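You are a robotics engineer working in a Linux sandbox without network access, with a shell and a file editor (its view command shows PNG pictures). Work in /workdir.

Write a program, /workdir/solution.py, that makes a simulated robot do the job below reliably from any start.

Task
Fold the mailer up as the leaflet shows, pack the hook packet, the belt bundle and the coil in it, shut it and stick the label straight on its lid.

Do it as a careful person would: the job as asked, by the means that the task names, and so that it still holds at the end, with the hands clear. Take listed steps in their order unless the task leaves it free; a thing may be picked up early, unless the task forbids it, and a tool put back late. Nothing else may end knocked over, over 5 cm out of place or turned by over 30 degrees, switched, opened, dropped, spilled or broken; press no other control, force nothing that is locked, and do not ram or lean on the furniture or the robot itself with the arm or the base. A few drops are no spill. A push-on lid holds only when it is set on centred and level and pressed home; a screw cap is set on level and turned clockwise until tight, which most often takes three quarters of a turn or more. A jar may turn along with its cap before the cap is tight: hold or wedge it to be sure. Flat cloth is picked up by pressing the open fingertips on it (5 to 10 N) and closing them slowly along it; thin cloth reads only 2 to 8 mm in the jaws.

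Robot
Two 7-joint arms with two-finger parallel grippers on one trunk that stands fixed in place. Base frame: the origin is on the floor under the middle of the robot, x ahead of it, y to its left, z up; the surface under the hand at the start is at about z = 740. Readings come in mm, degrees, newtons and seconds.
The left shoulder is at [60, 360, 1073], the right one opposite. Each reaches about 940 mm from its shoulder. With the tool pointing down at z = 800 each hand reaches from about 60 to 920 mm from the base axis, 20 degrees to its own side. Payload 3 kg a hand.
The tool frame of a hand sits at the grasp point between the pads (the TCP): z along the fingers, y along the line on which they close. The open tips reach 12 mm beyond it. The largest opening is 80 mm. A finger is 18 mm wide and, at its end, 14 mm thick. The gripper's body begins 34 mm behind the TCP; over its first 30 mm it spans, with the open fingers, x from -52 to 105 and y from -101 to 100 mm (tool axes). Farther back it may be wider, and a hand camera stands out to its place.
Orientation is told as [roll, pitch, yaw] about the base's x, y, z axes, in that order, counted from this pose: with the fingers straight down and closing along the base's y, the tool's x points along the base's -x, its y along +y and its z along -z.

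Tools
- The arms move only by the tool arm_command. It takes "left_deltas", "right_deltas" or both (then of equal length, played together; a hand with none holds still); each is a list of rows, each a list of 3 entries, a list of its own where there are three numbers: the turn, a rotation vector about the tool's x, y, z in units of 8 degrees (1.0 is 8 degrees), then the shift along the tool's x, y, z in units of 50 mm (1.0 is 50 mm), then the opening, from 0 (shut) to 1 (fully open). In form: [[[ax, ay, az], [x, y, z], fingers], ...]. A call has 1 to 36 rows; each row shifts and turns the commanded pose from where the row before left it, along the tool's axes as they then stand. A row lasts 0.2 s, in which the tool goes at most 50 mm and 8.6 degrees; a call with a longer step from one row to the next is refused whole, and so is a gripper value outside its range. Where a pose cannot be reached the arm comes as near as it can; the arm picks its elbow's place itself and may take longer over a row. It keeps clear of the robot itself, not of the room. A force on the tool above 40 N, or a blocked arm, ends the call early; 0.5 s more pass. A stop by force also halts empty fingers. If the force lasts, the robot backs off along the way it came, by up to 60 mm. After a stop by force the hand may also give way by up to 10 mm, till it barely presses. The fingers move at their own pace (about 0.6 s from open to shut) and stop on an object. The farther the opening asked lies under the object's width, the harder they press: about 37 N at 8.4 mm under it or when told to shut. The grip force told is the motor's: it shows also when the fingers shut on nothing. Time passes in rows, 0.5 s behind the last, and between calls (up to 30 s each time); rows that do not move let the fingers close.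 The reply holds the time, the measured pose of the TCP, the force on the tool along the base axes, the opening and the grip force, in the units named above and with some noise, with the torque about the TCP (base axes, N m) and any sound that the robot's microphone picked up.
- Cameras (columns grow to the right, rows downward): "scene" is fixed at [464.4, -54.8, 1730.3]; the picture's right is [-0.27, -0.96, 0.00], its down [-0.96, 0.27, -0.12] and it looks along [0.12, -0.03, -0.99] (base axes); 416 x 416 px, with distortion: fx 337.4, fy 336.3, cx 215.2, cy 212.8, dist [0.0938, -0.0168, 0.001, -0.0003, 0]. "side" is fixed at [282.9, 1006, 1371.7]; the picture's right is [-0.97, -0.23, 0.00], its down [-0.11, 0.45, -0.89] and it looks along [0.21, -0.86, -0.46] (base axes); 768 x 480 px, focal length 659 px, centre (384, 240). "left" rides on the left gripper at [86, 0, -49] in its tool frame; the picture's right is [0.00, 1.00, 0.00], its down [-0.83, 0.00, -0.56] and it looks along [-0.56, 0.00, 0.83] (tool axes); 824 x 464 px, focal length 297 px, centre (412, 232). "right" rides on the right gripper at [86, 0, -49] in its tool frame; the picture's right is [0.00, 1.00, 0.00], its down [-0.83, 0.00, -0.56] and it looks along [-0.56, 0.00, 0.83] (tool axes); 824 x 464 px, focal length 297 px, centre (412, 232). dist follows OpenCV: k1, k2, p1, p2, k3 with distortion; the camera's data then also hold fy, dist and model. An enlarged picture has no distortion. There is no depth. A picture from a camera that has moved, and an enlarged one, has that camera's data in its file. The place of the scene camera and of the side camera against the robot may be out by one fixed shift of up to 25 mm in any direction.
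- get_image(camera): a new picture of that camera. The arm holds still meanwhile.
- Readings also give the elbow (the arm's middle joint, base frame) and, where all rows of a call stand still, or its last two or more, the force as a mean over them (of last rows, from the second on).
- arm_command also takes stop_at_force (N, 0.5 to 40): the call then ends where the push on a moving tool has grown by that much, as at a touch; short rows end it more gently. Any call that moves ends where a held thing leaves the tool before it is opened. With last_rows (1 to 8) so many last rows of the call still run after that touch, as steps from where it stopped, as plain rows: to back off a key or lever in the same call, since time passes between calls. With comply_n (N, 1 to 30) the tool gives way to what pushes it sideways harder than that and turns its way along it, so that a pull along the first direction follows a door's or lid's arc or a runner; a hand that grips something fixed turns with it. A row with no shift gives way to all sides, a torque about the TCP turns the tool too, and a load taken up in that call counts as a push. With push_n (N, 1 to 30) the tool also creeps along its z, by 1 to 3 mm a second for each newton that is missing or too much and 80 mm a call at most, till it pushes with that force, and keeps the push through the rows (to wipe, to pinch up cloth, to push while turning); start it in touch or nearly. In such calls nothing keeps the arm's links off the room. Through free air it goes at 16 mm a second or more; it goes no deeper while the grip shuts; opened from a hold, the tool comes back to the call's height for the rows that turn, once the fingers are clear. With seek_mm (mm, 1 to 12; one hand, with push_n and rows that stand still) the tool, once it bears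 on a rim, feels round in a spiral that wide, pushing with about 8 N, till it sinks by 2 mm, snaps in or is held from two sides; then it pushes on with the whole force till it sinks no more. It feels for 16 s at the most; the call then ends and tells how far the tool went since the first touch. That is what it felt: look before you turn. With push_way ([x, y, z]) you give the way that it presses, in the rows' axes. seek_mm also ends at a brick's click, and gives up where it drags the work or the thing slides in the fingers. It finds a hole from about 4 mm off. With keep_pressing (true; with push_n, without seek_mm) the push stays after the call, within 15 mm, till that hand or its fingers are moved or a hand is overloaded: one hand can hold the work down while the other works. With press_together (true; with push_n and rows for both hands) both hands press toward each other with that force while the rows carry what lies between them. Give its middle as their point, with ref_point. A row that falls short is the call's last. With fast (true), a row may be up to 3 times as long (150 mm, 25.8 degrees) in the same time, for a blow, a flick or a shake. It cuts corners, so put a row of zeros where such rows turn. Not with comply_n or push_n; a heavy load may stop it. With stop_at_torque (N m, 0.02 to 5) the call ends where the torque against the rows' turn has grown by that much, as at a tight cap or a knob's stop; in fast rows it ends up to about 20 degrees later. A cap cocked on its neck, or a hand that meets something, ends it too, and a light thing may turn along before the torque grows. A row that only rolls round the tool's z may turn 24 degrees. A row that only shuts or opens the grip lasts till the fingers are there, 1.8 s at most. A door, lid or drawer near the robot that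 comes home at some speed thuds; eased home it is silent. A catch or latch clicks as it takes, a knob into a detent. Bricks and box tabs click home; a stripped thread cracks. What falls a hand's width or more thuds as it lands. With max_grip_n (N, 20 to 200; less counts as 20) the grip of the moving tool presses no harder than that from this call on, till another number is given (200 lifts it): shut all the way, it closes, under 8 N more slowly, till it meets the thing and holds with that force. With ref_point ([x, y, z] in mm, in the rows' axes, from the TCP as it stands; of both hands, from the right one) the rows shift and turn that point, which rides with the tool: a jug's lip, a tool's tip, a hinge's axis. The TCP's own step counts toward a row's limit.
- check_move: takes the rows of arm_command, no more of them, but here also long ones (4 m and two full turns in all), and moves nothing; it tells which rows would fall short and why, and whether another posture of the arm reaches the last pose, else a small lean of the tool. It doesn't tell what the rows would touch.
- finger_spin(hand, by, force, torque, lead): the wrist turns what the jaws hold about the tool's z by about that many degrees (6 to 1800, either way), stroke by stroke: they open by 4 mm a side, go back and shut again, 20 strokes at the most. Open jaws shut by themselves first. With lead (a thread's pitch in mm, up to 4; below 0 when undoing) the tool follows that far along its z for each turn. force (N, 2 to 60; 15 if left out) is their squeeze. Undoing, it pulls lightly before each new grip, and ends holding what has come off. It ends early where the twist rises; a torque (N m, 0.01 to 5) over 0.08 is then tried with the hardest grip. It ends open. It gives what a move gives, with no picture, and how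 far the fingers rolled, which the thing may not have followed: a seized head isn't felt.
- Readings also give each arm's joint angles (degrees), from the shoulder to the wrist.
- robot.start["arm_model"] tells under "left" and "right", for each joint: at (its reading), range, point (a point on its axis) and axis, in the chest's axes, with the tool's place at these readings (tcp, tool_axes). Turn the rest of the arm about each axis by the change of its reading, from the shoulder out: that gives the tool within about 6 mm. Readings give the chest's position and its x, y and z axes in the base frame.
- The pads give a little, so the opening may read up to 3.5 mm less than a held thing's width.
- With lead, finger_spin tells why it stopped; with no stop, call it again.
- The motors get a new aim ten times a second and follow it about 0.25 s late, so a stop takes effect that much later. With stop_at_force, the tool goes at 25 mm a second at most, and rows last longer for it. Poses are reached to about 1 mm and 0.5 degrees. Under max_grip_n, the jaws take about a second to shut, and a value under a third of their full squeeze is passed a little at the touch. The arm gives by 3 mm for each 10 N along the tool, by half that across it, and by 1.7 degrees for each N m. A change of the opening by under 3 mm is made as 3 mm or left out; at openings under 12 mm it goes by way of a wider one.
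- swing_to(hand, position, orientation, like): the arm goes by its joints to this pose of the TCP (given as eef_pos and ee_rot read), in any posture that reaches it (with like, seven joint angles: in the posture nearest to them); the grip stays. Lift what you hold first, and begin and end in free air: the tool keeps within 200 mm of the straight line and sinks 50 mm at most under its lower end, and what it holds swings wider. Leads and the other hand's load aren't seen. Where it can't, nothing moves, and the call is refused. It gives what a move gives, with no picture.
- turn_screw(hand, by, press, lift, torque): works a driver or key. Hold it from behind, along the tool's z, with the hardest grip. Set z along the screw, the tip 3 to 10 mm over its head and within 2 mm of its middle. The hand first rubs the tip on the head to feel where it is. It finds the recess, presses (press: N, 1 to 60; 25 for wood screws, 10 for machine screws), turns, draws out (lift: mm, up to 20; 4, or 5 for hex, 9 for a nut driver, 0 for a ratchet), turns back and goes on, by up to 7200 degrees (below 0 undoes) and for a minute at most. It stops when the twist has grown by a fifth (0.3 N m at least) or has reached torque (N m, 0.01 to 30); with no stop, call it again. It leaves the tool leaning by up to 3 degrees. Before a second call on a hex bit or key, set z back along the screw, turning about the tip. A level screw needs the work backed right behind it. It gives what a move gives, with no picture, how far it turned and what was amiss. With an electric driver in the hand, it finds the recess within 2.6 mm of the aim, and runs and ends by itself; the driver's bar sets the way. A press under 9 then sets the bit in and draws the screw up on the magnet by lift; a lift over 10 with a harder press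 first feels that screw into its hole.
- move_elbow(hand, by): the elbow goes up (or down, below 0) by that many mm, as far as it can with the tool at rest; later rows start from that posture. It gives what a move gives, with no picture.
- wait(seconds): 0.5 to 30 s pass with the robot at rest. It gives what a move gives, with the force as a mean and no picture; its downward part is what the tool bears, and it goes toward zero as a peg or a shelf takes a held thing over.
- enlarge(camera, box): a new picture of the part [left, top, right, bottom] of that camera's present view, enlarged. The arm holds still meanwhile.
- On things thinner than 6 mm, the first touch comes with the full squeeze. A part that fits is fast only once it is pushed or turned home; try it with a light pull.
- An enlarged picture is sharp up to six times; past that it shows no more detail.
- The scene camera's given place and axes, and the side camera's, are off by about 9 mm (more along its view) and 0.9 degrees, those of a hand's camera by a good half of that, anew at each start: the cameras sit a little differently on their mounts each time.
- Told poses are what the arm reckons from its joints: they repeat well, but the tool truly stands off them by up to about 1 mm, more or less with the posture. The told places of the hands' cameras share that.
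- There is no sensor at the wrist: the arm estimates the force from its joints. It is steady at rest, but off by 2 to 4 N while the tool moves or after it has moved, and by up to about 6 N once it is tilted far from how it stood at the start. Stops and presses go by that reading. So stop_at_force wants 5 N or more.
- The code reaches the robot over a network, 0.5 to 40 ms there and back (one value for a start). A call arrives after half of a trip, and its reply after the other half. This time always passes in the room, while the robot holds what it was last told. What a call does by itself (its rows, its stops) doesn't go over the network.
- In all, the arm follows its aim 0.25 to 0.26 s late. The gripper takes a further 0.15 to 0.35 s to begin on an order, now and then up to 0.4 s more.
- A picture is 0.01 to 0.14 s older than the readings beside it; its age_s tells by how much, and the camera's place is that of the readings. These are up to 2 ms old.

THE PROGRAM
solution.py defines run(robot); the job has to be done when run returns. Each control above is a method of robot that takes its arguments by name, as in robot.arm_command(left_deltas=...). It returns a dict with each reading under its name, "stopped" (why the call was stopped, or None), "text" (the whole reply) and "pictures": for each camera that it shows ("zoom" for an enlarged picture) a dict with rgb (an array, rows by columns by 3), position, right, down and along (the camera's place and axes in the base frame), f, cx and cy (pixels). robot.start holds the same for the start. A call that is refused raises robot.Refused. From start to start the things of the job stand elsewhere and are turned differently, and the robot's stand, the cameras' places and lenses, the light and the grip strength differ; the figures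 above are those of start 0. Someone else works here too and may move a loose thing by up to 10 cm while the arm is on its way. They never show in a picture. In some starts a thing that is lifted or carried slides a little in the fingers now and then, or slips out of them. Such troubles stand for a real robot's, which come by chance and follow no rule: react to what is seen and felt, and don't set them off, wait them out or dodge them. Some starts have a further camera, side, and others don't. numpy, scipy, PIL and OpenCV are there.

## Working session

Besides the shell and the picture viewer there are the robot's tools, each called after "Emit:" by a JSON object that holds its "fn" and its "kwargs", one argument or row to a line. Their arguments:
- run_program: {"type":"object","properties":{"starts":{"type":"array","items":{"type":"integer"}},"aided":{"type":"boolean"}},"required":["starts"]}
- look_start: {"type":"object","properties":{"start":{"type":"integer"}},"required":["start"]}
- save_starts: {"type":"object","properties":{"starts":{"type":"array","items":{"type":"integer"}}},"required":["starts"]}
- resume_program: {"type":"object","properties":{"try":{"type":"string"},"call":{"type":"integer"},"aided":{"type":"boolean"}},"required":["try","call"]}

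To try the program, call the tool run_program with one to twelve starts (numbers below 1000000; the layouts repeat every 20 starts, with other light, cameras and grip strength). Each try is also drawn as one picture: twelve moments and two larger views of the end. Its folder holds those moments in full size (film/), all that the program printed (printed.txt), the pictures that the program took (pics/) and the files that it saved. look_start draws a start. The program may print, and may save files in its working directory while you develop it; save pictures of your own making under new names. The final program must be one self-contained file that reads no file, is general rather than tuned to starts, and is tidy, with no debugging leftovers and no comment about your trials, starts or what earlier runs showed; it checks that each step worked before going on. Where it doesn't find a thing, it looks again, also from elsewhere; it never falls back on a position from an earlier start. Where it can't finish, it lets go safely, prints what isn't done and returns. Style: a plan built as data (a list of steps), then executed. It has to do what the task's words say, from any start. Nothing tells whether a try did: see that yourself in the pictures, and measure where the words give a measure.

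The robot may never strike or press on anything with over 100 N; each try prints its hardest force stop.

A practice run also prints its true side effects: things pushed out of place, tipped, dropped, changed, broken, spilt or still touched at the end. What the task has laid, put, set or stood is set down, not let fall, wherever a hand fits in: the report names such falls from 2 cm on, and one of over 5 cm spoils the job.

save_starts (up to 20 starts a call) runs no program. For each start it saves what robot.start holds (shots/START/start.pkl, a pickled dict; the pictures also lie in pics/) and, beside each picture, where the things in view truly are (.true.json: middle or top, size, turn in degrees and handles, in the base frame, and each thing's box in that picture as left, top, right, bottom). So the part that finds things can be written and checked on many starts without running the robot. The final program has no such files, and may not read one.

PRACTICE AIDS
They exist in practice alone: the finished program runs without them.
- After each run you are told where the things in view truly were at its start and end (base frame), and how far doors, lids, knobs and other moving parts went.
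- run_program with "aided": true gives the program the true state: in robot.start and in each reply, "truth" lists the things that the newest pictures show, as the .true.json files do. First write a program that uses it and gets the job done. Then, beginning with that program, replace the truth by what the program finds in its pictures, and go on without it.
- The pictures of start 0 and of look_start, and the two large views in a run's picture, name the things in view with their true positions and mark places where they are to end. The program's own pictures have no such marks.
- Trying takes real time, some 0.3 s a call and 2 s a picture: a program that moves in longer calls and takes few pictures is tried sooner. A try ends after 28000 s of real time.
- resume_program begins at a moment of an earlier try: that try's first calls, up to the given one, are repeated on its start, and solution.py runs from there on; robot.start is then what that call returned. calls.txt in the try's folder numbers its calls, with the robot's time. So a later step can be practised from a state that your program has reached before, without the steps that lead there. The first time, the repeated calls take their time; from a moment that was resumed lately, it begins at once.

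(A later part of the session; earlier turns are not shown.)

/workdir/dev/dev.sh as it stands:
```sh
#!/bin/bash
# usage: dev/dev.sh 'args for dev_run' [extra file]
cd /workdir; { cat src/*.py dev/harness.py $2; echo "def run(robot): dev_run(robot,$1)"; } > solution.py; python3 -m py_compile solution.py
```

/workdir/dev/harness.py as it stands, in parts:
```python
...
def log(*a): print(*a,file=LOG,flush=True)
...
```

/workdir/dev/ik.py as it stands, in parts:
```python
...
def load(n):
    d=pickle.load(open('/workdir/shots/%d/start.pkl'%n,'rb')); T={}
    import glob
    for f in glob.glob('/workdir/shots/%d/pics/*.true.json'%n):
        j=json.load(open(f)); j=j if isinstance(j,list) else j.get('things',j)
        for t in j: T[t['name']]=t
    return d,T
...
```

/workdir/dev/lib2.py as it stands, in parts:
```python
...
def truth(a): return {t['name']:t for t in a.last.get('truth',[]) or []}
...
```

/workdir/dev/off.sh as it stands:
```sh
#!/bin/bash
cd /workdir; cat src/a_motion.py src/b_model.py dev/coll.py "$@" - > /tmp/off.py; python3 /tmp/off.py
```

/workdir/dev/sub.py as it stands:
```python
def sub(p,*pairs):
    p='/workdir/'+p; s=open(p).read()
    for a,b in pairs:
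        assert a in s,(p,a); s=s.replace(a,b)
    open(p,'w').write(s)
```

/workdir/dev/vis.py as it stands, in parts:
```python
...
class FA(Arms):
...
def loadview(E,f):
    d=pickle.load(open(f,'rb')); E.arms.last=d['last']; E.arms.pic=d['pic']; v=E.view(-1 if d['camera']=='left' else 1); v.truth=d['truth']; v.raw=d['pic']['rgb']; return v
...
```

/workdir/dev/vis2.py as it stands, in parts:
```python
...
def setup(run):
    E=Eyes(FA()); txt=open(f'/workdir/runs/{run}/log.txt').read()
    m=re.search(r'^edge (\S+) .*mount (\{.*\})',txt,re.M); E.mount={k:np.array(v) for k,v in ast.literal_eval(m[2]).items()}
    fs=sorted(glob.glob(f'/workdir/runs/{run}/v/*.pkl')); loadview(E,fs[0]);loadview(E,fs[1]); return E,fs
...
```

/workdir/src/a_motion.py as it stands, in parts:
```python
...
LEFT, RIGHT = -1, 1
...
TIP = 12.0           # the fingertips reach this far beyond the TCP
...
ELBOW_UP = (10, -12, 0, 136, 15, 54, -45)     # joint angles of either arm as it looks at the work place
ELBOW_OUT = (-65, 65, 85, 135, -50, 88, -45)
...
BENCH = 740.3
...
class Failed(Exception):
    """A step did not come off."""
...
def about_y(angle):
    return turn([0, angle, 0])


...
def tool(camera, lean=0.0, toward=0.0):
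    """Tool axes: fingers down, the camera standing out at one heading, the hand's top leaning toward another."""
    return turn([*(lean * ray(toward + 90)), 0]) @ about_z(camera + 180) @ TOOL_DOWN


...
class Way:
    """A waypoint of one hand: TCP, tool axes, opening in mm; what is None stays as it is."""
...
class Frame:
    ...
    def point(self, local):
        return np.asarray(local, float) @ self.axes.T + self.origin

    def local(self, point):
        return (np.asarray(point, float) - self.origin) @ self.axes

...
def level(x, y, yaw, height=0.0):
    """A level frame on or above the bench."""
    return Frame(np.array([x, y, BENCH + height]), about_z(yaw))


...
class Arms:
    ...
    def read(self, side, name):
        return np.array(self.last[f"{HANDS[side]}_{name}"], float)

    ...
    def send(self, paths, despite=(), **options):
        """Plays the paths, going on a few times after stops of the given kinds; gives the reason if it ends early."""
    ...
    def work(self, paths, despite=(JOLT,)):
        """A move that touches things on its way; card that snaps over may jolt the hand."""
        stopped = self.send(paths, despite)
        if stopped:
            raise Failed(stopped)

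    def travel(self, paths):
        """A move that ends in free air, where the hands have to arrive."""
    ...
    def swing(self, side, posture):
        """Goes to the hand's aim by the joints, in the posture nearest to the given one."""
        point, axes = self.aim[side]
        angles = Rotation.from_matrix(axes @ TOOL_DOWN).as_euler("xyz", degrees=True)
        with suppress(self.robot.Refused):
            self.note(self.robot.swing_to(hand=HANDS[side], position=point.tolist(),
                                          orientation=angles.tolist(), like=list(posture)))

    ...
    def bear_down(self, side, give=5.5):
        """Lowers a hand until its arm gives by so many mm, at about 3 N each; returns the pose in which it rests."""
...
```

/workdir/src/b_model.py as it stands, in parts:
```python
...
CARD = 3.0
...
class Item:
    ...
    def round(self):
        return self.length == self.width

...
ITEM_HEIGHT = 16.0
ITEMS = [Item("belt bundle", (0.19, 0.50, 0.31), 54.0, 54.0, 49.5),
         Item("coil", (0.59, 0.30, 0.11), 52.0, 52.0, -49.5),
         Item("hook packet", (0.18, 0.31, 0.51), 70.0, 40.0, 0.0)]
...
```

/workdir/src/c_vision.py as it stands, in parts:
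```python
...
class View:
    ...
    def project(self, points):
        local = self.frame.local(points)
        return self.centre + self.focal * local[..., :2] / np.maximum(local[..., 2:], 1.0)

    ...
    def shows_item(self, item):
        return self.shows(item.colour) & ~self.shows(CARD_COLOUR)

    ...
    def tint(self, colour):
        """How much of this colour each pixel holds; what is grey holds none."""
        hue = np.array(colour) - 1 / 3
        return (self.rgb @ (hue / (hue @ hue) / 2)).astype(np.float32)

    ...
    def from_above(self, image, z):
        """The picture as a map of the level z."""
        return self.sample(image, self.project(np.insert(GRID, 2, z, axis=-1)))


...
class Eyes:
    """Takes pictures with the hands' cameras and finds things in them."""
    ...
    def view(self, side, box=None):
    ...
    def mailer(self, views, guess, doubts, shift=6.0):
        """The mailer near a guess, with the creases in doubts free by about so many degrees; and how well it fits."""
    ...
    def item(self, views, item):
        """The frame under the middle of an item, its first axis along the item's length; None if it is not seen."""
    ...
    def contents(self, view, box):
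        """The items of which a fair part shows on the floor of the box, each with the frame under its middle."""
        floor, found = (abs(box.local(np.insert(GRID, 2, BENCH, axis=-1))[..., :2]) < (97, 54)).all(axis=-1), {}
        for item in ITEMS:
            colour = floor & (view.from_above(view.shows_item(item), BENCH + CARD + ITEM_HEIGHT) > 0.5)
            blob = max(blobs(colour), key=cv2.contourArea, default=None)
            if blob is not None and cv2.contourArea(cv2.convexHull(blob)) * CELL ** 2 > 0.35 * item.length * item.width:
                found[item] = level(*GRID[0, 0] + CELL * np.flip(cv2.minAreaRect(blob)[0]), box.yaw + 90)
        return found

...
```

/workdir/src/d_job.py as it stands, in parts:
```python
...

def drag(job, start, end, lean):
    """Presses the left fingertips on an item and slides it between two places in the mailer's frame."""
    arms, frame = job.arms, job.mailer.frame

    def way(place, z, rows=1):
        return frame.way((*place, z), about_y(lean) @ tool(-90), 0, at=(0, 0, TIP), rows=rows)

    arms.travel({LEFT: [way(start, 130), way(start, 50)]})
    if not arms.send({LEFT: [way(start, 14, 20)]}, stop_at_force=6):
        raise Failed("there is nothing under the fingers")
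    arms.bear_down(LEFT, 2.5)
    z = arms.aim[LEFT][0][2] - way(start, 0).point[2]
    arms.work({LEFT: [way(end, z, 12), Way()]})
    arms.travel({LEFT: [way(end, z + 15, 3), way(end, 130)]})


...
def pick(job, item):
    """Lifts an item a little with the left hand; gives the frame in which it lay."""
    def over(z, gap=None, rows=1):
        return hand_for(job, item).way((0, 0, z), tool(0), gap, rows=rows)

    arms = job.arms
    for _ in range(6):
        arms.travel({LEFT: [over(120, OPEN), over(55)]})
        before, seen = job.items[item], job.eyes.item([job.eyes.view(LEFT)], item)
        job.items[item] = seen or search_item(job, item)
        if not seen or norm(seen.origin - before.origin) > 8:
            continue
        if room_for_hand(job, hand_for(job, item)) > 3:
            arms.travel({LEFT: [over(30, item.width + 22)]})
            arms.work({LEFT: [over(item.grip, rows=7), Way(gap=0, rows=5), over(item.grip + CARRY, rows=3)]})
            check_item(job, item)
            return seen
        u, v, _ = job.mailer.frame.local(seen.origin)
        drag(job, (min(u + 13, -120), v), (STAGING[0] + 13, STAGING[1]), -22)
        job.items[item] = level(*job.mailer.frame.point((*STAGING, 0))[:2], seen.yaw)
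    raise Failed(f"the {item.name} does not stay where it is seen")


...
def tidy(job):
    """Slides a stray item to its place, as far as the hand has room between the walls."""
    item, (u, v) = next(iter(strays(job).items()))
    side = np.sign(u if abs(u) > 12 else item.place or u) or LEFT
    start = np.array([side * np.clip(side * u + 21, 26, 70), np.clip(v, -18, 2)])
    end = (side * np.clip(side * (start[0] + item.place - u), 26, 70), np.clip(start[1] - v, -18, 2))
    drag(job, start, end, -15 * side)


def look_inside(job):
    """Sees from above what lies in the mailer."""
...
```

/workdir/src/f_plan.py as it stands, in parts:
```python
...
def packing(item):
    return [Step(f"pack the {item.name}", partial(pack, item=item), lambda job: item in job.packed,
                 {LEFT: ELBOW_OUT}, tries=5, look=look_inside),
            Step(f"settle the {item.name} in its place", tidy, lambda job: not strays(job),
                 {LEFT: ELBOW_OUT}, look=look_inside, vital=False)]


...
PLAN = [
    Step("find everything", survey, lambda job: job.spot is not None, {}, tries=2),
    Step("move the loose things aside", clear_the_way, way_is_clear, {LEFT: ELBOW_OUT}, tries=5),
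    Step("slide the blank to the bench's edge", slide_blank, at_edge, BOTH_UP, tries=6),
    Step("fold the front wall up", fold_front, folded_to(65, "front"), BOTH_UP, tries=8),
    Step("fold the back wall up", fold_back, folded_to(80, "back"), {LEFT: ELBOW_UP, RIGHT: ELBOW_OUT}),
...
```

```bash
cd /workdir; cat dev/vis.py dev/vis2.py | head -40; grep -n -A14 "def shows_item" src/c_vision.py; grep -n -A22 "def item" src/c_vision.py; grep -n -A16 "def best_match" src/c_vision.py; grep -n -A6 "def tint" src/c_vision.py
```

```text
import pickle,glob,time
from PIL import Image
class FA(Arms):
    def __init__(s): s.last={}
    def picture(s,camera,box=None): return s.pic
def loadview(E,f):
    d=pickle.load(open(f,'rb')); E.arms.last=d['last']; E.arms.pic=d['pic']; v=E.view(-1 if d['camera']=='left' else 1); v.truth=d['truth']; v.raw=d['pic']['rgb']; return v
def draw(v,body,slabs,im=None,k=2):
    im=cv2.resize(v.raw,None,fx=k,fy=k,interpolation=cv2.INTER_CUBIC) if im is None else im
    for p in silhouette(v,body,slabs)[1]: cv2.circle(im,tuple(np.round((p+.5)*k-.5).astype(int).tolist()),1,(255,0,255),-1)
    return im
def off(F,t,period=360): return np.round([*(F.origin[:2]-t['centre'][:2]),wrap(F.yaw-t['yaw'],period)],1).tolist() if F else None
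import re,ast
def setup(run):
    E=Eyes(FA()); txt=open(f'/workdir/runs/{run}/log.txt').read()
    m=re.search(r'^edge (\S+) .*mount (\{.*\})',txt,re.M); E.mount={k:np.array(v) for k,v in ast.literal_eval(m[2]).items()}
    fs=sorted(glob.glob(f'/workdir/runs/{run}/v/*.pkl')); loadview(E,fs[0]);loadview(E,fs[1]); return E,fs
def vw(E,run,n): return loadview(E,f'/workdir/runs/{run}/v/{n:04d}.pkl')
def crop(v,p,r=110,k=3):
    x,y=np.round(v.project(np.array([p],float))[0]).astype(int); im=np.pad(v.raw,((300,300),(300,300),(0,0)))[y+300-r:y+300+r,x+300-r:x+300+r]
    return cv2.resize(im,None,fx=k,fy=k,interpolation=cv2.INTER_CUBIC)
69:    def shows_item(self, item):
70-        return self.shows(item.colour) & ~self.shows(CARD_COLOUR)
71-
72-    def shows_bench(self):
73-        return (norm(self.chroma) < 0.04) & (self.level > 0.55)
74-
75-    def tint(self, colour):
76-        """How much of this colour each pixel holds; what is grey holds none."""
77-        hue = np.array(colour) - 1 / 3
78-        return (self.rgb @ (hue / (hue @ hue) / 2)).astype(np.float32)
79-
80-    def sample(self, image, pixels):
81-        """The picture's values at these pixels; not a number outside it and where the robot is in the way."""
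82-        image = np.where(self.clear, image, np.nan).astype(np.float32)
83-        return cv2.remap(image, pixels.astype(np.float32), None, cv2.INTER_LINEAR, borderValue=np.nan)
262:    def item(self, views, item):
263-        """The frame under the middle of an item, its first axis along the item's length; None if it is not seen."""
264-        z, found = BENCH + ITEM_HEIGHT / 2, []
265-        for view in views:
266-            colour = view.from_above(view.shows_item(item), z)
267-            ground = view.from_above(view.shows_bench() | view.shows(CARD_COLOUR), z)
268-            for blob in blobs(colour > 0.5):
269-                (column, row), sides, angle = cv2.minAreaRect(blob)
270-                middle = GRID[0, 0] + CELL * np.array([row, column])
271-                ring = abs(norm(GRID - middle) - 0.5 * item.length - 25) < CELL
272-                misfit = norm(CELL * np.sort(sides) - [item.width, item.length])
273-                if misfit < 24 and np.nansum(ground[ring]) > 0.5 * max(np.isfinite(ground[ring]).sum(), 0.3 * ring.sum()):
274-                    found.append((misfit, *middle, (90 if sides[0] > sides[1] else 0) - angle))
275-        fits = [fit_edges(views, [view.tint(item.colour) for view in views], item.body, lambda trial: [level(*trial)],
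276-                          start, [8, 8, 15], (6, 4, 2.5)) for _, *start in sorted(found)[:3]]
277-        values, share = max(fits, key=lambda fit: fit[1], default=(None, 0))
278-        return level(*values) if share > 0.3 else None
279-
280-    def contents(self, view, box):
281-        """The items of which a fair part shows on the floor of the box, each with the frame under its middle."""
282-        floor, found = (abs(box.local(np.insert(GRID, 2, BENCH, axis=-1))[..., :2]) < (97, 54)).all(axis=-1), {}
283-        for item in ITEMS:
284-            colour = floor & (view.from_above(view.shows_item(item), BENCH + CARD + ITEM_HEIGHT) > 0.5)
102:def best_match(evidence, parts, yaws):
103-    """Slides and turns a pattern over a map; gives x, y, yaw and the agreement of the part that agrees least.
104-
105-    Each part is a list of outlines and the sign that the map should have within them."""
106-    half = int(max(norm(np.vstack(outlines)).max() for outlines, _ in parts) / CELL) + 1
107-
108-    def agreement(outlines, sign, yaw):
109-        mask = np.zeros((2 * half + 1, 2 * half + 1), np.float32)
110-        for outline in outlines:
111-            cells = np.array(outline) @ about_z(yaw)[:2, :2].T / CELL + half
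112-            cv2.fillPoly(mask, [np.round(cells[:, ::-1]).astype(np.int32)], sign)
113-        return cv2.filter2D(np.nan_to_num(evidence), -1, mask / abs(mask).sum(), borderType=cv2.BORDER_CONSTANT)
114-
115-    best = (-np.inf,)
116-    for yaw in yaws:
117-        score = np.min([agreement(*part, yaw) for part in parts], axis=0)
118-        cell = np.unravel_index(score.argmax(), score.shape)
75:    def tint(self, colour):
76-        """How much of this colour each pixel holds; what is grey holds none."""
77-        hue = np.array(colour) - 1 / 3
78-        return (self.rgb @ (hue / (hue @ hue) / 2)).astype(np.float32)
79-
80-    def sample(self, image, pixels):
81-        """The picture's values at these pixels; not a number outside it and where the robot is in the way."""
```

```bash
cd /workdir; dev/off.sh src/c_vision.py dev/vis.py dev/vis2.py <<'E'
ims=[]
for run in ['086_start79','086_start76','086_start62','086_start66','086_start71','086_start64']:
    E,fs=setup(run)
    f=[f for f in fs if pickle.load(open(f,'rb'))['where'].startswith('look_inside')][-1]
    v=loadview(E,f); m=v.truth['mailer']; F=level(*m['centre'][:2],m['yaw'])
    x,y=np.round(v.project(np.array([F.point((0,0,20))]))[0]).astype(int)
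    im=v.raw[max(0,y-100):y+100,x-180:x+180]; mask=np.zeros_like(v.raw)
    for i,c in zip(ITEMS,[(0,255,0),(255,128,0),(0,0,255)]): mask[v.shows_item(i)]=c
    t=np.clip(v.tint(ITEMS[1].colour)*400,0,255).astype(np.uint8)
    ims.append(np.hstack([im,mask[max(0,y-100):y+100,x-180:x+180],np.dstack([t]*3)[max(0,y-100):y+100,x-180:x+180]]))
Image.fromarray(np.vstack(ims)).save('/workdir/dev/t.png')
E
grep -n -B1 -A8 "def shows(" src/c_vision.py
```

```text
61-
62:    def shows(self, colour):
63-        """Which pixels have this colour."""
64-        hue = np.array(colour) - 1 / 3
65-        share = self.chroma @ hue / (hue @ hue)
66-        astray = norm(self.chroma - share[..., None] * hue) / norm(hue)
67-        return (share > 0.55) & (share < 2.0) & (astray < 0.4 * share) & (self.level > 0.12)
68-
69-    def shows_item(self, item):
70-        return self.shows(item.colour) & ~self.shows(CARD_COLOUR)
```

View /workdir/dev/t.png

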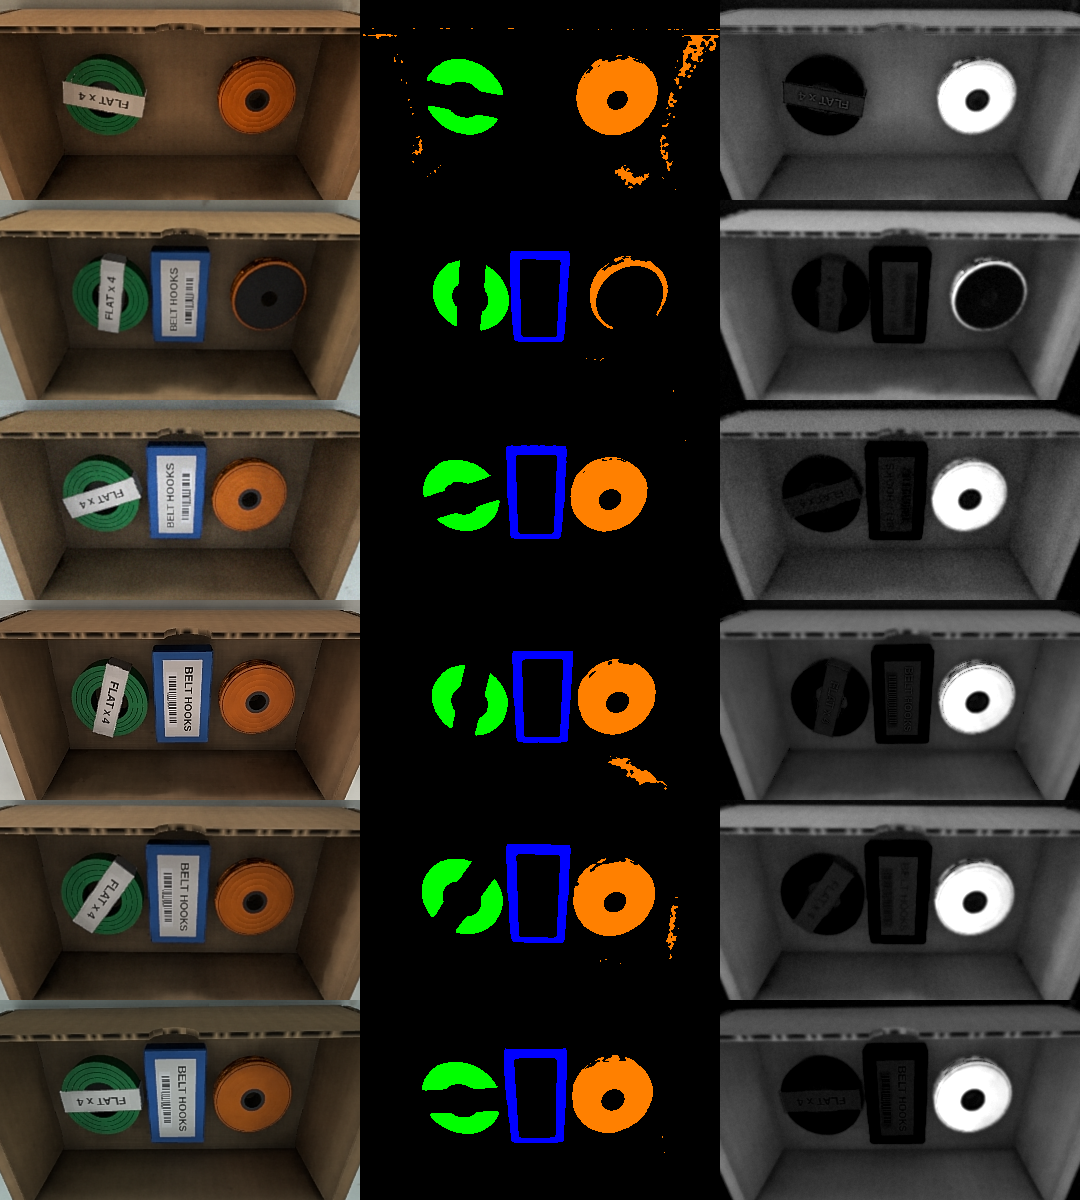

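```bash
cd /workdir; python3 - <<'E'
exec(open('/workdir/dev/sub.py').read())
sub('src/c_vision.py',
('''            colour = floor & (view.from_above(view.shows_item(item), BENCH + CARD + ITEM_HEIGHT) > 0.5)
''','''            colour, tint = (view.from_above(image, BENCH + CARD + ITEM_HEIGHT)
                            for image in (view.shows_item(item), view.tint(item.colour)))
            colour = floor & (colour > 0.5) & (tint > 1.7 * np.nanmedian(tint[floor]))
'''))
E
dev/off.sh src/c_vision.py dev/vis.py dev/vis2.py <<'E'
errs={i.name:[] for i in ITEMS}
for run in sorted(glob.glob('/workdir/runs/08[04678]_start*')):
    run=run.split('/')[-1]
    fs=sorted(glob.glob(f'/workdir/runs/{run}/v/*.pkl'))
    E=None
    for f in fs:
        d=pickle.load(open(f,'rb'))
        if not d['where'].startswith('look_inside'): continue
        E=Eyes(FA()); E.mount,E.cast=d['state']['mount'],d['state']['cast']
        v=loadview(E,f); m=v.truth['mailer']; T=level(*m['centre'][:2],m['yaw']); F=level(*d['state']['frame'][:2],d['state']['frame'][3])
        c=E.contents(v,F)
        for i in ITEMS:
            t=v.truth.get(i.name); ins=t and (abs(T.local(t['centre'])[:2])<(95,54)).all()
            if bool(ins)!=(i in c): print(run,f[-8:],i.name,'inside',ins,'found',i in c, t and T.local(t['centre']).round())
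            elif ins:
                e=F.local(c[i].origin)[:2]-T.local(t['centre'])[:2]; errs[i.name].append(e)
                if abs(e).max()>4: print(run,f[-8:],i.name,e.round(1),T.local(t['centre']).round(),t['tilt'])
for n,e in errs.items(): print(n,len(e),np.mean(e,0).round(1),np.std(e,0).round(1))
E
```

```text
086_start67 0331.pkl belt bundle [5.2 2.2] [49.  1. 11.] 0
086_start76 0238.pkl coil [ 4.9 -6.9] [-63.  -1.  11.] 180
086_start76 0255.pkl coil [ 0.5 -5.4] [-63.  -1.  11.] 180
087_start76 0243.pkl coil [ 7.1 -6.6] [-63.  -1.  11.] 180
087_start76 0254.pkl belt bundle [2.7 4.4] [52. -0. 11.] 0
087_start76 0254.pkl coil [10.1 -5.8] [-63.  -1.  11.] 180
087_start76 0265.pkl coil [ 8.1 -6.2] [-63.  -1.  11.] 180
087_start76 0279.pkl belt bundle [6.9 7.2] [50. -2. 11.] 0
087_start76 0279.pkl coil [13.7 -1.4] [-63.  -1.  11.] 180
087_start76 0296.pkl coil [ 2.4 -7.9] [-63.  -1.  11.] 180
087_start76 0307.pkl belt bundle [2.3 5.2] [51. -2. 11.] 0
087_start76 0307.pkl coil [ 5.5 -4. ] [-63.  -1.  11.] 180
087_start76 0307.pkl hook packet [3.8 4.4] [ 1.  1. 11.] 0
087_start76 0318.pkl coil [ 4.5 -1.6] [-63.  -1.  11.] 180
087_start76 0329.pkl coil [ 5.1 -2.2] [-63.  -2.  11.] 180
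088_start79 0281.pkl belt bundle [5.2 2.6] [53. -2. 11.] 0
088_start79 0281.pkl coil [6.4 3.8] [-53.  -2.  11.] 0
088_start79 0281.pkl hook packet [7.4 3. ] [ 1. -0. 11.] 0
belt bundle 107 [-0.2  0.9] [1.8 1.3]
coil 77 [ 0.6 -0.8] [2.8 2.1]
hook packet 37 [-0.2  0.9] [1.9 1.3]
```

```bash
cd /workdir; python3 - <<'E'
exec(open('/workdir/dev/sub.py').read())
sub('src/c_vision.py',("np.flip(cv2.minAreaRect(blob)[0]), box.yaw + 90)","np.flip(cv2.minEnclosingCircle(blob)[0]), box.yaw + 90)"))
sub('src/d_job.py',
('''def drag(job, start, end, lean):
    """Presses the left fingertips on an item and slides it between two places in the mailer's frame."""
    arms, frame = job.arms, job.mailer.frame

    def way(place, z, rows=1):
        return frame.way((*place, z), about_y(lean) @ tool(-90), 0, at=(0, 0, TIP), rows=rows)

    arms.travel({LEFT: [way(start, 130), way(start, 50)]})
    if not arms.send({LEFT: [way(start, 14, 20)]}, stop_at_force=6):
        raise Failed("there is nothing under the fingers")
    arms.bear_down(LEFT, 2.5)
    z = arms.aim[LEFT][0][2] - way(start, 0).point[2]
    arms.work({LEFT: [way(end, z, 12), Way()]})
    arms.travel({LEFT: [way(end, z + 15, 3), way(end, 130)]})
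''','''def shut_hand(job, place, z, lean, rows=1):
    """Shut fingertips over a place in the mailer's frame, the hand's top leaning to the right."""
    return job.mailer.frame.way((*place, z), about_y(lean) @ tool(-90), 0, rows=rows)


def drag(job, side, start, end, lean):
    """Presses the fingertips on an item and slides it between two places in the mailer's frame."""
    arms, way = job.arms, partial(shut_hand, job, lean=lean)
    arms.travel({side: [way(start, 130), way(start, 50)]})
    if not arms.send({side: [way(start, 14, rows=20)]}, stop_at_force=6):
        raise Failed("there is nothing under the fingers")
    arms.bear_down(side, 2.5)
    z = arms.aim[side][0][2] - way(start, 0).point[2]
    arms.work({side: [way(end, z, rows=12), Way()]})
    arms.travel({side: [way(end, z + 15, rows=3), way(end, 130)]})
'''),
("drag(job, (min(u + 13","drag(job, LEFT, (min(u + 13"),
('''    """Slides a stray item to its place, as far as the hand has room between the walls."""
    item, (u, v) = next(iter(strays(job).items()))
    side = np.sign(u if abs(u) > 12 else item.place or u) or LEFT
    start = np.array([side * np.clip(side * u + 21, 26, 70), np.clip(v, -18, 2)])
    end = (side * np.clip(side * (start[0] + item.place - u), 26, 70), np.clip(start[1] - v, -18, 2))
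    drag(job, start, end, -15 * side)
''','''    """One hand presses the mailer down by a wall; the other slides a stray item toward its place as far as it has room."""
    arms, (item, (u, v)) = job.arms, next(iter(strays(job).items()))
    side = RIGHT if (u if abs(u) > 12 else item.place or u) > 0 else LEFT
    start = (side * np.clip(side * u + 21, 30, 70), np.clip(v, -18, 2))
    end = (side * np.clip(side * (start[0] + item.place - u), 30, 70), np.clip(start[1] - v, -18, 2))
    on_wall = partial(shut_hand, job, (-90.5 * side, -3), lean=-50 * side)
    arms.travel({-side: [on_wall(150), on_wall(92)]})
    arms.work({-side: [on_wall(81, rows=5)]})
    arms.bear_down(-side, 3.5)
    drag(job, side, start, end, -15 * side)
    arms.travel({-side: [on_wall(150), shut_hand(job, (-220 * side, -3), 200, -20 * side)]})
'''))
sub('src/f_plan.py',("{LEFT: ELBOW_OUT}, look=look_inside, vital=False)","{LEFT: ELBOW_OUT, RIGHT: ELBOW_UP}, look=look_inside, vital=False)"))
E
cat > dev/e8.py <<'E'

S=os.getcwd().split('start')[-1]
def show(job):
    R=job.arms.robot; m=R.truth['mailer']; F=level(*m['centre'][:2],m['yaw'])
    log('  true',{i.name:F.local(R.truth[i.name]['centre']).round(1).tolist() for i in ITEMS if i.name in R.truth})
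def before(job,R):
    look_inside(job); log('ITEMS',{i.name:job.mailer.frame.local(f.origin).round(1).tolist() for i,f in job.items.items()},'strays',[i.name for i in strays(job)])
def after(job,R):
    global strays
    for du,dv in ((25,0),(-25,0)):
        u,v,_=job.mailer.frame.local(job.items[ITEMS[0]].origin); object.__setattr__(ITEMS[0],'place',u-du)
        strays=lambda job: {ITEMS[0]:(u,v)}
        for side,p in PLAN[12].postures.items(): job.arms.swing(side,p)
        tidy(job); look_inside(job); show(job); log('ITEMS',{i.name:job.mailer.frame.local(f.origin).round(1).tolist() for i,f in job.items.items()})
_drag=drag
def drag(job,side,start,end,lean):
    log('DRAG',side,np.round(start,1),np.round(end,1),lean)
    try: _drag(job,side,start,end,lean)
    finally: show(job)
E
dev/dev.sh "state='086_start76/s10.pkl',go=12,last=12,before=before,after=after,truth_folds=False" dev/e8.py
```

```text
(no output)
```

Emit:
{"fn": "resume_program", "kwargs": {
  "try": "086_start76",
  "call": 241,
  "aided": true
}}

```text
start 76: the program ran to its end; ended at 765 s after 76 calls; force stops 6, the hardest at 40 N; side effects: none; picture: runs/089_start76/film.png
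truly, at the start (base frame, mm): mailer middle [545.0, -76.0, 741.0], turned -48.0 degrees; hook packet middle [800.0, 319.0, 748.0], turned -174.0 degrees; mailer inside top [548.0, -74.0, 743.0], turned -48.0 degrees; belt bundle middle [548.0, 352.0, 748.0], turned 126.0 degrees; coil middle [490.0, 163.0, 748.0], turned -12.0 degrees; label middle [498.0, -383.0, 815.0], turned -110.0 degrees; mailer right front ear middle [562.0, -227.0, 741.0], turned to -0.0 degrees (shut 90.0, open 0.0); mailer front wall middle [479.0, -135.0, 741.0], turned to 0.0 degrees (shut 90.0, open 0.0); mailer right outer wall middle [637.0, -179.0, 741.0], turned to -0.0 degrees (shut 90.0, open 0.0); mailer right wall top middle [662.0, -207.0, 741.0], turned to 0.0 degrees (shut 90.0, open 0.0); mailer right inner wall middle [687.0, -235.0, 741.0], turned to 0.0 degrees (shut 90.0, open 0.0); label feeder middle [534.0, -396.0, 777.0], turned -110.0 degrees; mailer left lid wing middle [597.0, 128.0, 741.0], turned to 0.0 degrees (shut 90.0, open 0.0); mailer right back ear middle [692.0, -110.0, 741.0], turned to 0.0 degrees (shut 90.0, open 0.0); mailer back wall middle [611.0, -17.0, 741.0], turned to -0.0 degrees (shut 90.0, open 0.0); mailer left back ear middle [527.0, 74.0, 741.0], turned to 0.0 degrees (shut 90.0, open 0.0)
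truly, at the end (base frame, mm): mailer middle [514.0, 118.0, 741.0], turned -93.0 degrees; hook packet middle [691.0, 450.0, 748.0], turned -174.0 degrees; mailer inside top [518.0, 118.0, 743.0], turned -93.0 degrees; belt bundle middle [511.0, 66.0, 751.0], turned 166.0 degrees; coil middle [513.0, 180.0, 751.0], turned -32.0 degrees; label middle [498.0, -383.0, 815.0], turned -110.0 degrees; mailer tuck flap middle [641.0, 112.0, 925.0], turned to 0.7 degrees (shut 90.0, open 0.0); mailer left lid wing middle [601.0, 231.0, 855.0], turned to 3.2 degrees (shut 90.0, open 0.0); mailer lid middle [597.0, 114.0, 855.0], turned to -31.8 degrees (shut 90.0, open 0.0); mailer right lid wing middle [590.0, -3.0, 855.0], turned to 1.1 degrees (shut 90.0, open 0.0); mailer left wall top middle [519.0, 218.0, 811.0], turned to 85.2 degrees (shut 90.0, open 0.0); mailer right wall top middle [509.0, 18.0, 810.0], turned to 94.4 degrees (shut 90.0, open 0.0); mailer left inner wall middle [519.0, 214.0, 777.0], turned to 94.2 degrees (shut 90.0, open 0.0); mailer left outer wall middle [519.0, 221.0, 776.0], turned to 89.6 degrees (shut 90.0, open 0.0); mailer left front ear middle [489.0, 219.0, 775.0], turned to 89.5 degrees (shut 90.0, open 0.0); mailer right inner wall middle [509.0, 22.0, 776.0], turned to 85.0 degrees (shut 90.0, open 0.0)
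truly, parts that move: mailer right front ear turns from 90 (shut) to 0 (open) degrees: -0 at the start, -0 to 89.8 on the way, 89.5 at the end; mailer front wall turns from 90 (shut) to 0 (open) degrees: 0 at the start, 0 to 89.9 on the way, 89.9 at the end; mailer right outer wall turns from 90 (shut) to 0 (open) degrees: -0 at the start, -0 to 90.1 on the way, 89.6 at the end; mailer right wall top turns from 90 (shut) to 0 (open) degrees: 0 at the start, 0 to 94.9 on the way, 94.4 at the end; mailer right inner wall turns from 90 (shut) to 0 (open) degrees: 0 at the start, 0 to 98.1 on the way, 85 at the end; mailer left lid wing turns from 90 (shut) to 0 (open) degrees: 0 at the start, 0 to 3.2 on the way, 3.2 at the end; mailer right back ear turns from 90 (shut) to 0 (open) degrees: 0 at the start, 0 to 89.6 on the way, 89.5 at the end; mailer back wall turns from 90 (shut) to 0 (open) degrees: -0 at the start, -0 to 89.4 on the way, 89.4 at the end
Trouble at 'settle the coil in its place': stopped in row 7 (right hand): the force on the tool passed its limit at 40 N (the readings are from after the stop); the commanded pose is now the measured one
Trouble at 'settle the coil in its place': stopped in row 7 (right hand): the force on the tool passed its limit at 40 N (the readings are from after the stop); the commanded pose is now the measured one
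Trouble at 'settle the coil in its place': stopped in row 8 (right hand): the force on the tool passed its limit at 40 N (the readings are from after the stop); the commanded pose is now the measured one
GAVE UP at settle the coil in its place : stopped in row 8 (right hand): the force on the tool passed its limit at 40 N (the readings are from after the stop); the commanded pose is now the measured one
```

```bash
cd /workdir; sed -E 's/J\[[^]]*\] ?//g' runs/089_start76/log.txt | grep -vE "^   J|LOOK|views:" | cut -c1-150 | head -70
```

```text
242 606.0 look_inside:1249/before L[-1,-1,1] w80.0 >504,127,741 y-90 t0 fr=90 ba=89 li=-30 Lw=3 Lt=84 Li=95 Rt=81 Ri=98
ITEMS {'belt bundle': [50.1, -0.3, 0.0], 'coil': [-63.2, -3.1, 0.0], 'hook packet': [-322.4, 189.8, 0.0]} strays ['coil']
== 12 settle the coil in its place
247 612.8  L[0,-1,0] w80.0 >504,127,741 y-90 t0 
248 617.0  R[2,0,-1] w79.8 >504,127,741 y-90 t0 
249 621.6 tidy:1239 R[0,1,1] w0.0 >504,127,741 y-90 t0 Rfe=90
250 623.1 tidy:1240 R[2,3,5] w0.0 m2 >504,127,741 y-90 t0 
251 624.4 bear_down:319/tidy R[-1,2,9] w0.0 m3 >504,127,741 y-90 t0 
DRAG -1 [-70.   -3.1] [-56.3   0. ] 15
252 628.8 drag:1155/drag L[-2,0,0] w0.0 R[-1,2,8] w0.0 m3 >504,127,741 y-90 t0 Lfe=90
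253 632.9 drag:1156/drag L[-2,0,2] w0.0 m8 >504,127,741 y-90 t0  stopped in row 18 (left hand): the force on the tool changed by as much as was asked;
254 634.3 bear_down:319/drag L[-3,1,7] w0.0 m2 >504,127,741 y-90 t0 
255 637.4 drag:1160/drag L[-3,6,9] w0.0 m2 >505,124,741 y-90 t0 
256 639.3 drag:1161/drag L[0,-4,1] w0.0 m43 >505,124,741 y-90 t0  stopped in row 7 (right hand): the force on the tool passed its limit at 40 N (the r
  true {'belt bundle': [51.0, -0.0, 10.7], 'coil': [-62.0, -1.0, 10.7], 'hook packet': [-326.0, 186.0, 7.7]}
!! Trouble at 'settle the coil in its place': stopped in row 7 (right hand): the force on the tool passed its limit at 40 N (the readings are from aft
257 641.2 let_go:959 L[0,-3,1] w30.1 >505,124,741 y-90 t0 
258 642.4 let_go:961 L[-2,1,2] w30.1 m139 >505,124,741 y-90 t0  stopped in row 3 (right hand): the force on the tool passed its limit at 40 N (the rea
259 644.7 let_go:959 R[1,1,1] w30.1 >505,124,741 y-90 t0 
260 646.8 let_go:961 R[0,2,1] w30.1 >505,124,741 y-90 t0 
261 648.4 look_inside:1249 L[0,0,1] w79.7 >505,124,741 y-90 t0 
266 654.7  L[-3,0,1] w79.7 >505,124,741 y-90 t0 
267 656.0  R[0,1,0] w80.0 >505,124,741 y-90 t0 
268 660.5 tidy:1239 R[-1,1,1] w0.0 >505,124,741 y-90 t0 
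269 662.0 tidy:1240 R[0,2,6] w0.0 >505,124,741 y-90 t0 
270 663.4 bear_down:319/tidy R[-1,2,9] w0.0 m3 >505,124,741 y-90 t0 
DRAG -1 [-70.   -2.6] [-57.6   0. ] 15
271 667.7 drag:1155/drag L[-2,-1,1] w0.0 R[-1,1,9] w0.0 m3 >505,124,741 y-90 t0 
272 671.9 drag:1156/drag L[-1,0,1] w0.0 m8 >505,124,741 y-90 t0  stopped in row 18 (left hand): the force on the tool changed by as much as was asked;
273 673.2 bear_down:319/drag L[-2,2,8] w0.0 m2 >505,124,741 y-90 t0 
274 676.3 drag:1160/drag L[-3,3,8] w0.0 m3 >506,122,741 y-90 t0 Rt=84 Ri=96
275 678.2 drag:1161/drag L[0,-2,2] w0.0 m49 R[-2,2,6] w9.4 m3 >507,120,741 y-90 t0  stopped in row 7 (right hand): the force on the tool passed its li
  true {'belt bundle': [52.0, -0.0, 10.7], 'coil': [-61.0, 0.0, 10.7], 'hook packet': [-330.0, 184.0, 7.7]}
!! Trouble at 'settle the coil in its place': stopped in row 7 (right hand): the force on the tool passed its limit at 40 N (the readings are from aft
276 680.4 let_go:959 R[-2,4,20] w36.2 m9 >508,119,750 y-90 t5 Rt=95 Ri=86
277 682.7 let_go:961 R[1,2,0] w39.0 >507,109,741 y-91 t0 
278 684.5 let_go:959 L[-1,0,2] w30.1 >507,109,741 y-91 t0 
279 686.6 let_go:961 L[-1,-2,0] w30.1 >507,109,741 y-91 t0 
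280 688.1 look_inside:1249 L[-1,-1,0] w79.7 >507,109,741 y-91 t0 
285 694.6  L[0,-1,1] w79.7 >507,109,741 y-91 t0 
286 696.0  R[0,1,-1] w80.0 >507,109,741 y-91 t0 
287 700.5 tidy:1239 R[-1,2,1] w0.0 >507,109,741 y-91 t0 
288 702.0 tidy:1240 R[-1,2,4] w0.0 >507,109,741 y-91 t0 
289 703.4 bear_down:319/tidy R[-1,2,9] w0.0 m3 >507,109,741 y-91 t0 
DRAG -1 [-70.   -3.9] [-59.   0.] 15
290 707.7 drag:1155/drag L[-1,0,2] w0.0 R[-1,1,8] w0.0 m3 >507,109,741 y-91 t0 
291 712.0 drag:1156/drag L[-1,-1,3] w0.0 m8 >507,108,741 y-91 t0  stopped in row 19 (left hand): the force on the tool changed by as much as was asked
292 713.4 bear_down:319/drag L[-2,1,10] w0.0 m2 >507,108,741 y-91 t0 
293 716.5 drag:1160/drag L[-3,1,10] w0.0 m2 >509,106,741 y-91 t0 
294 718.5 drag:1161/drag L[2,-2,6] w0.0 m23 >509,106,741 y-91 t0  stopped in row 8 (right hand): the force on the tool passed its limit at 40 N (the r
  true {'belt bundle': [52.0, -1.1, 10.7], 'coil': [-61.0, -1.1, 10.7], 'hook packet': [-347.1, 176.0, 7.7]}
!! Trouble at 'settle the coil in its place': stopped in row 8 (right hand): the force on the tool passed its limit at 40 N (the readings are from aft
295 720.2 let_go:959 L[-2,0,0] w30.1 m16 >509,106,741 y-91 t0 
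296 721.2 let_go:961 L[1,-1,0] w30.1 m137 >509,106,741 y-91 t0  stopped in row 3 (right hand): the force on the tool passed its limit at 40 N (the rea
297 723.0 let_go:959 R[-2,1,16] w27.8 m6 >509,105,749 y-91 t4 
298 725.3 let_go:961 R[0,3,0] w30.1 >511,101,741 y-94 t0 
299 726.6 look_inside:1249 L[0,0,0] w79.5 >511,101,741 y-94 t0 
   belt bundle [507.0, 50.0, 751.0] 165.0 0 believed [506.  51. 740.]
   coil [511.0, 163.0, 751.0] -33.0 180 believed [506. 161. 740.]
   hook packet [691.0, 450.0, 748.0] -174.0 0 believed [690. 450. 740.]
-- saved s12 at call 303, real 218 s
304 733.2 after:1955 L[0,1,0] w79.5 >511,101,741 y-94 t0 
305 734.9 after:1955 R[0,1,0] w79.5 >511,101,741 y-94 t0 
306 739.2 tidy:1239/after L[0,-1,1] w0.0 >511,101,741 y-94 t0 
307 740.8 tidy:1240/after L[-1,-2,3] w0.0 >511,101,741 y-94 t0 
308 742.1 bear_down:319/tidy L[-2,-2,8] w0.0 m3 >511,101,741 y-94 t0 
DRAG 1 [70.  -1.4] [45.  0.] -15
309 746.6 drag:1155/drag L[-2,-2,9] w0.0 m3 R[-1,-1,1] w0.0 >511,101,741 y-94 t0 
310 750.9 drag:1156/drag R[1,0,1] w0.0 m9 >511,101,741 y-94 t0  stopped in row 18 (right hand): the force on the tool changed by as much as was asked;
311 752.2 bear_down:319/drag R[-2,0,6] w0.0 m2 >511,102,741 y-93 t0 
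```

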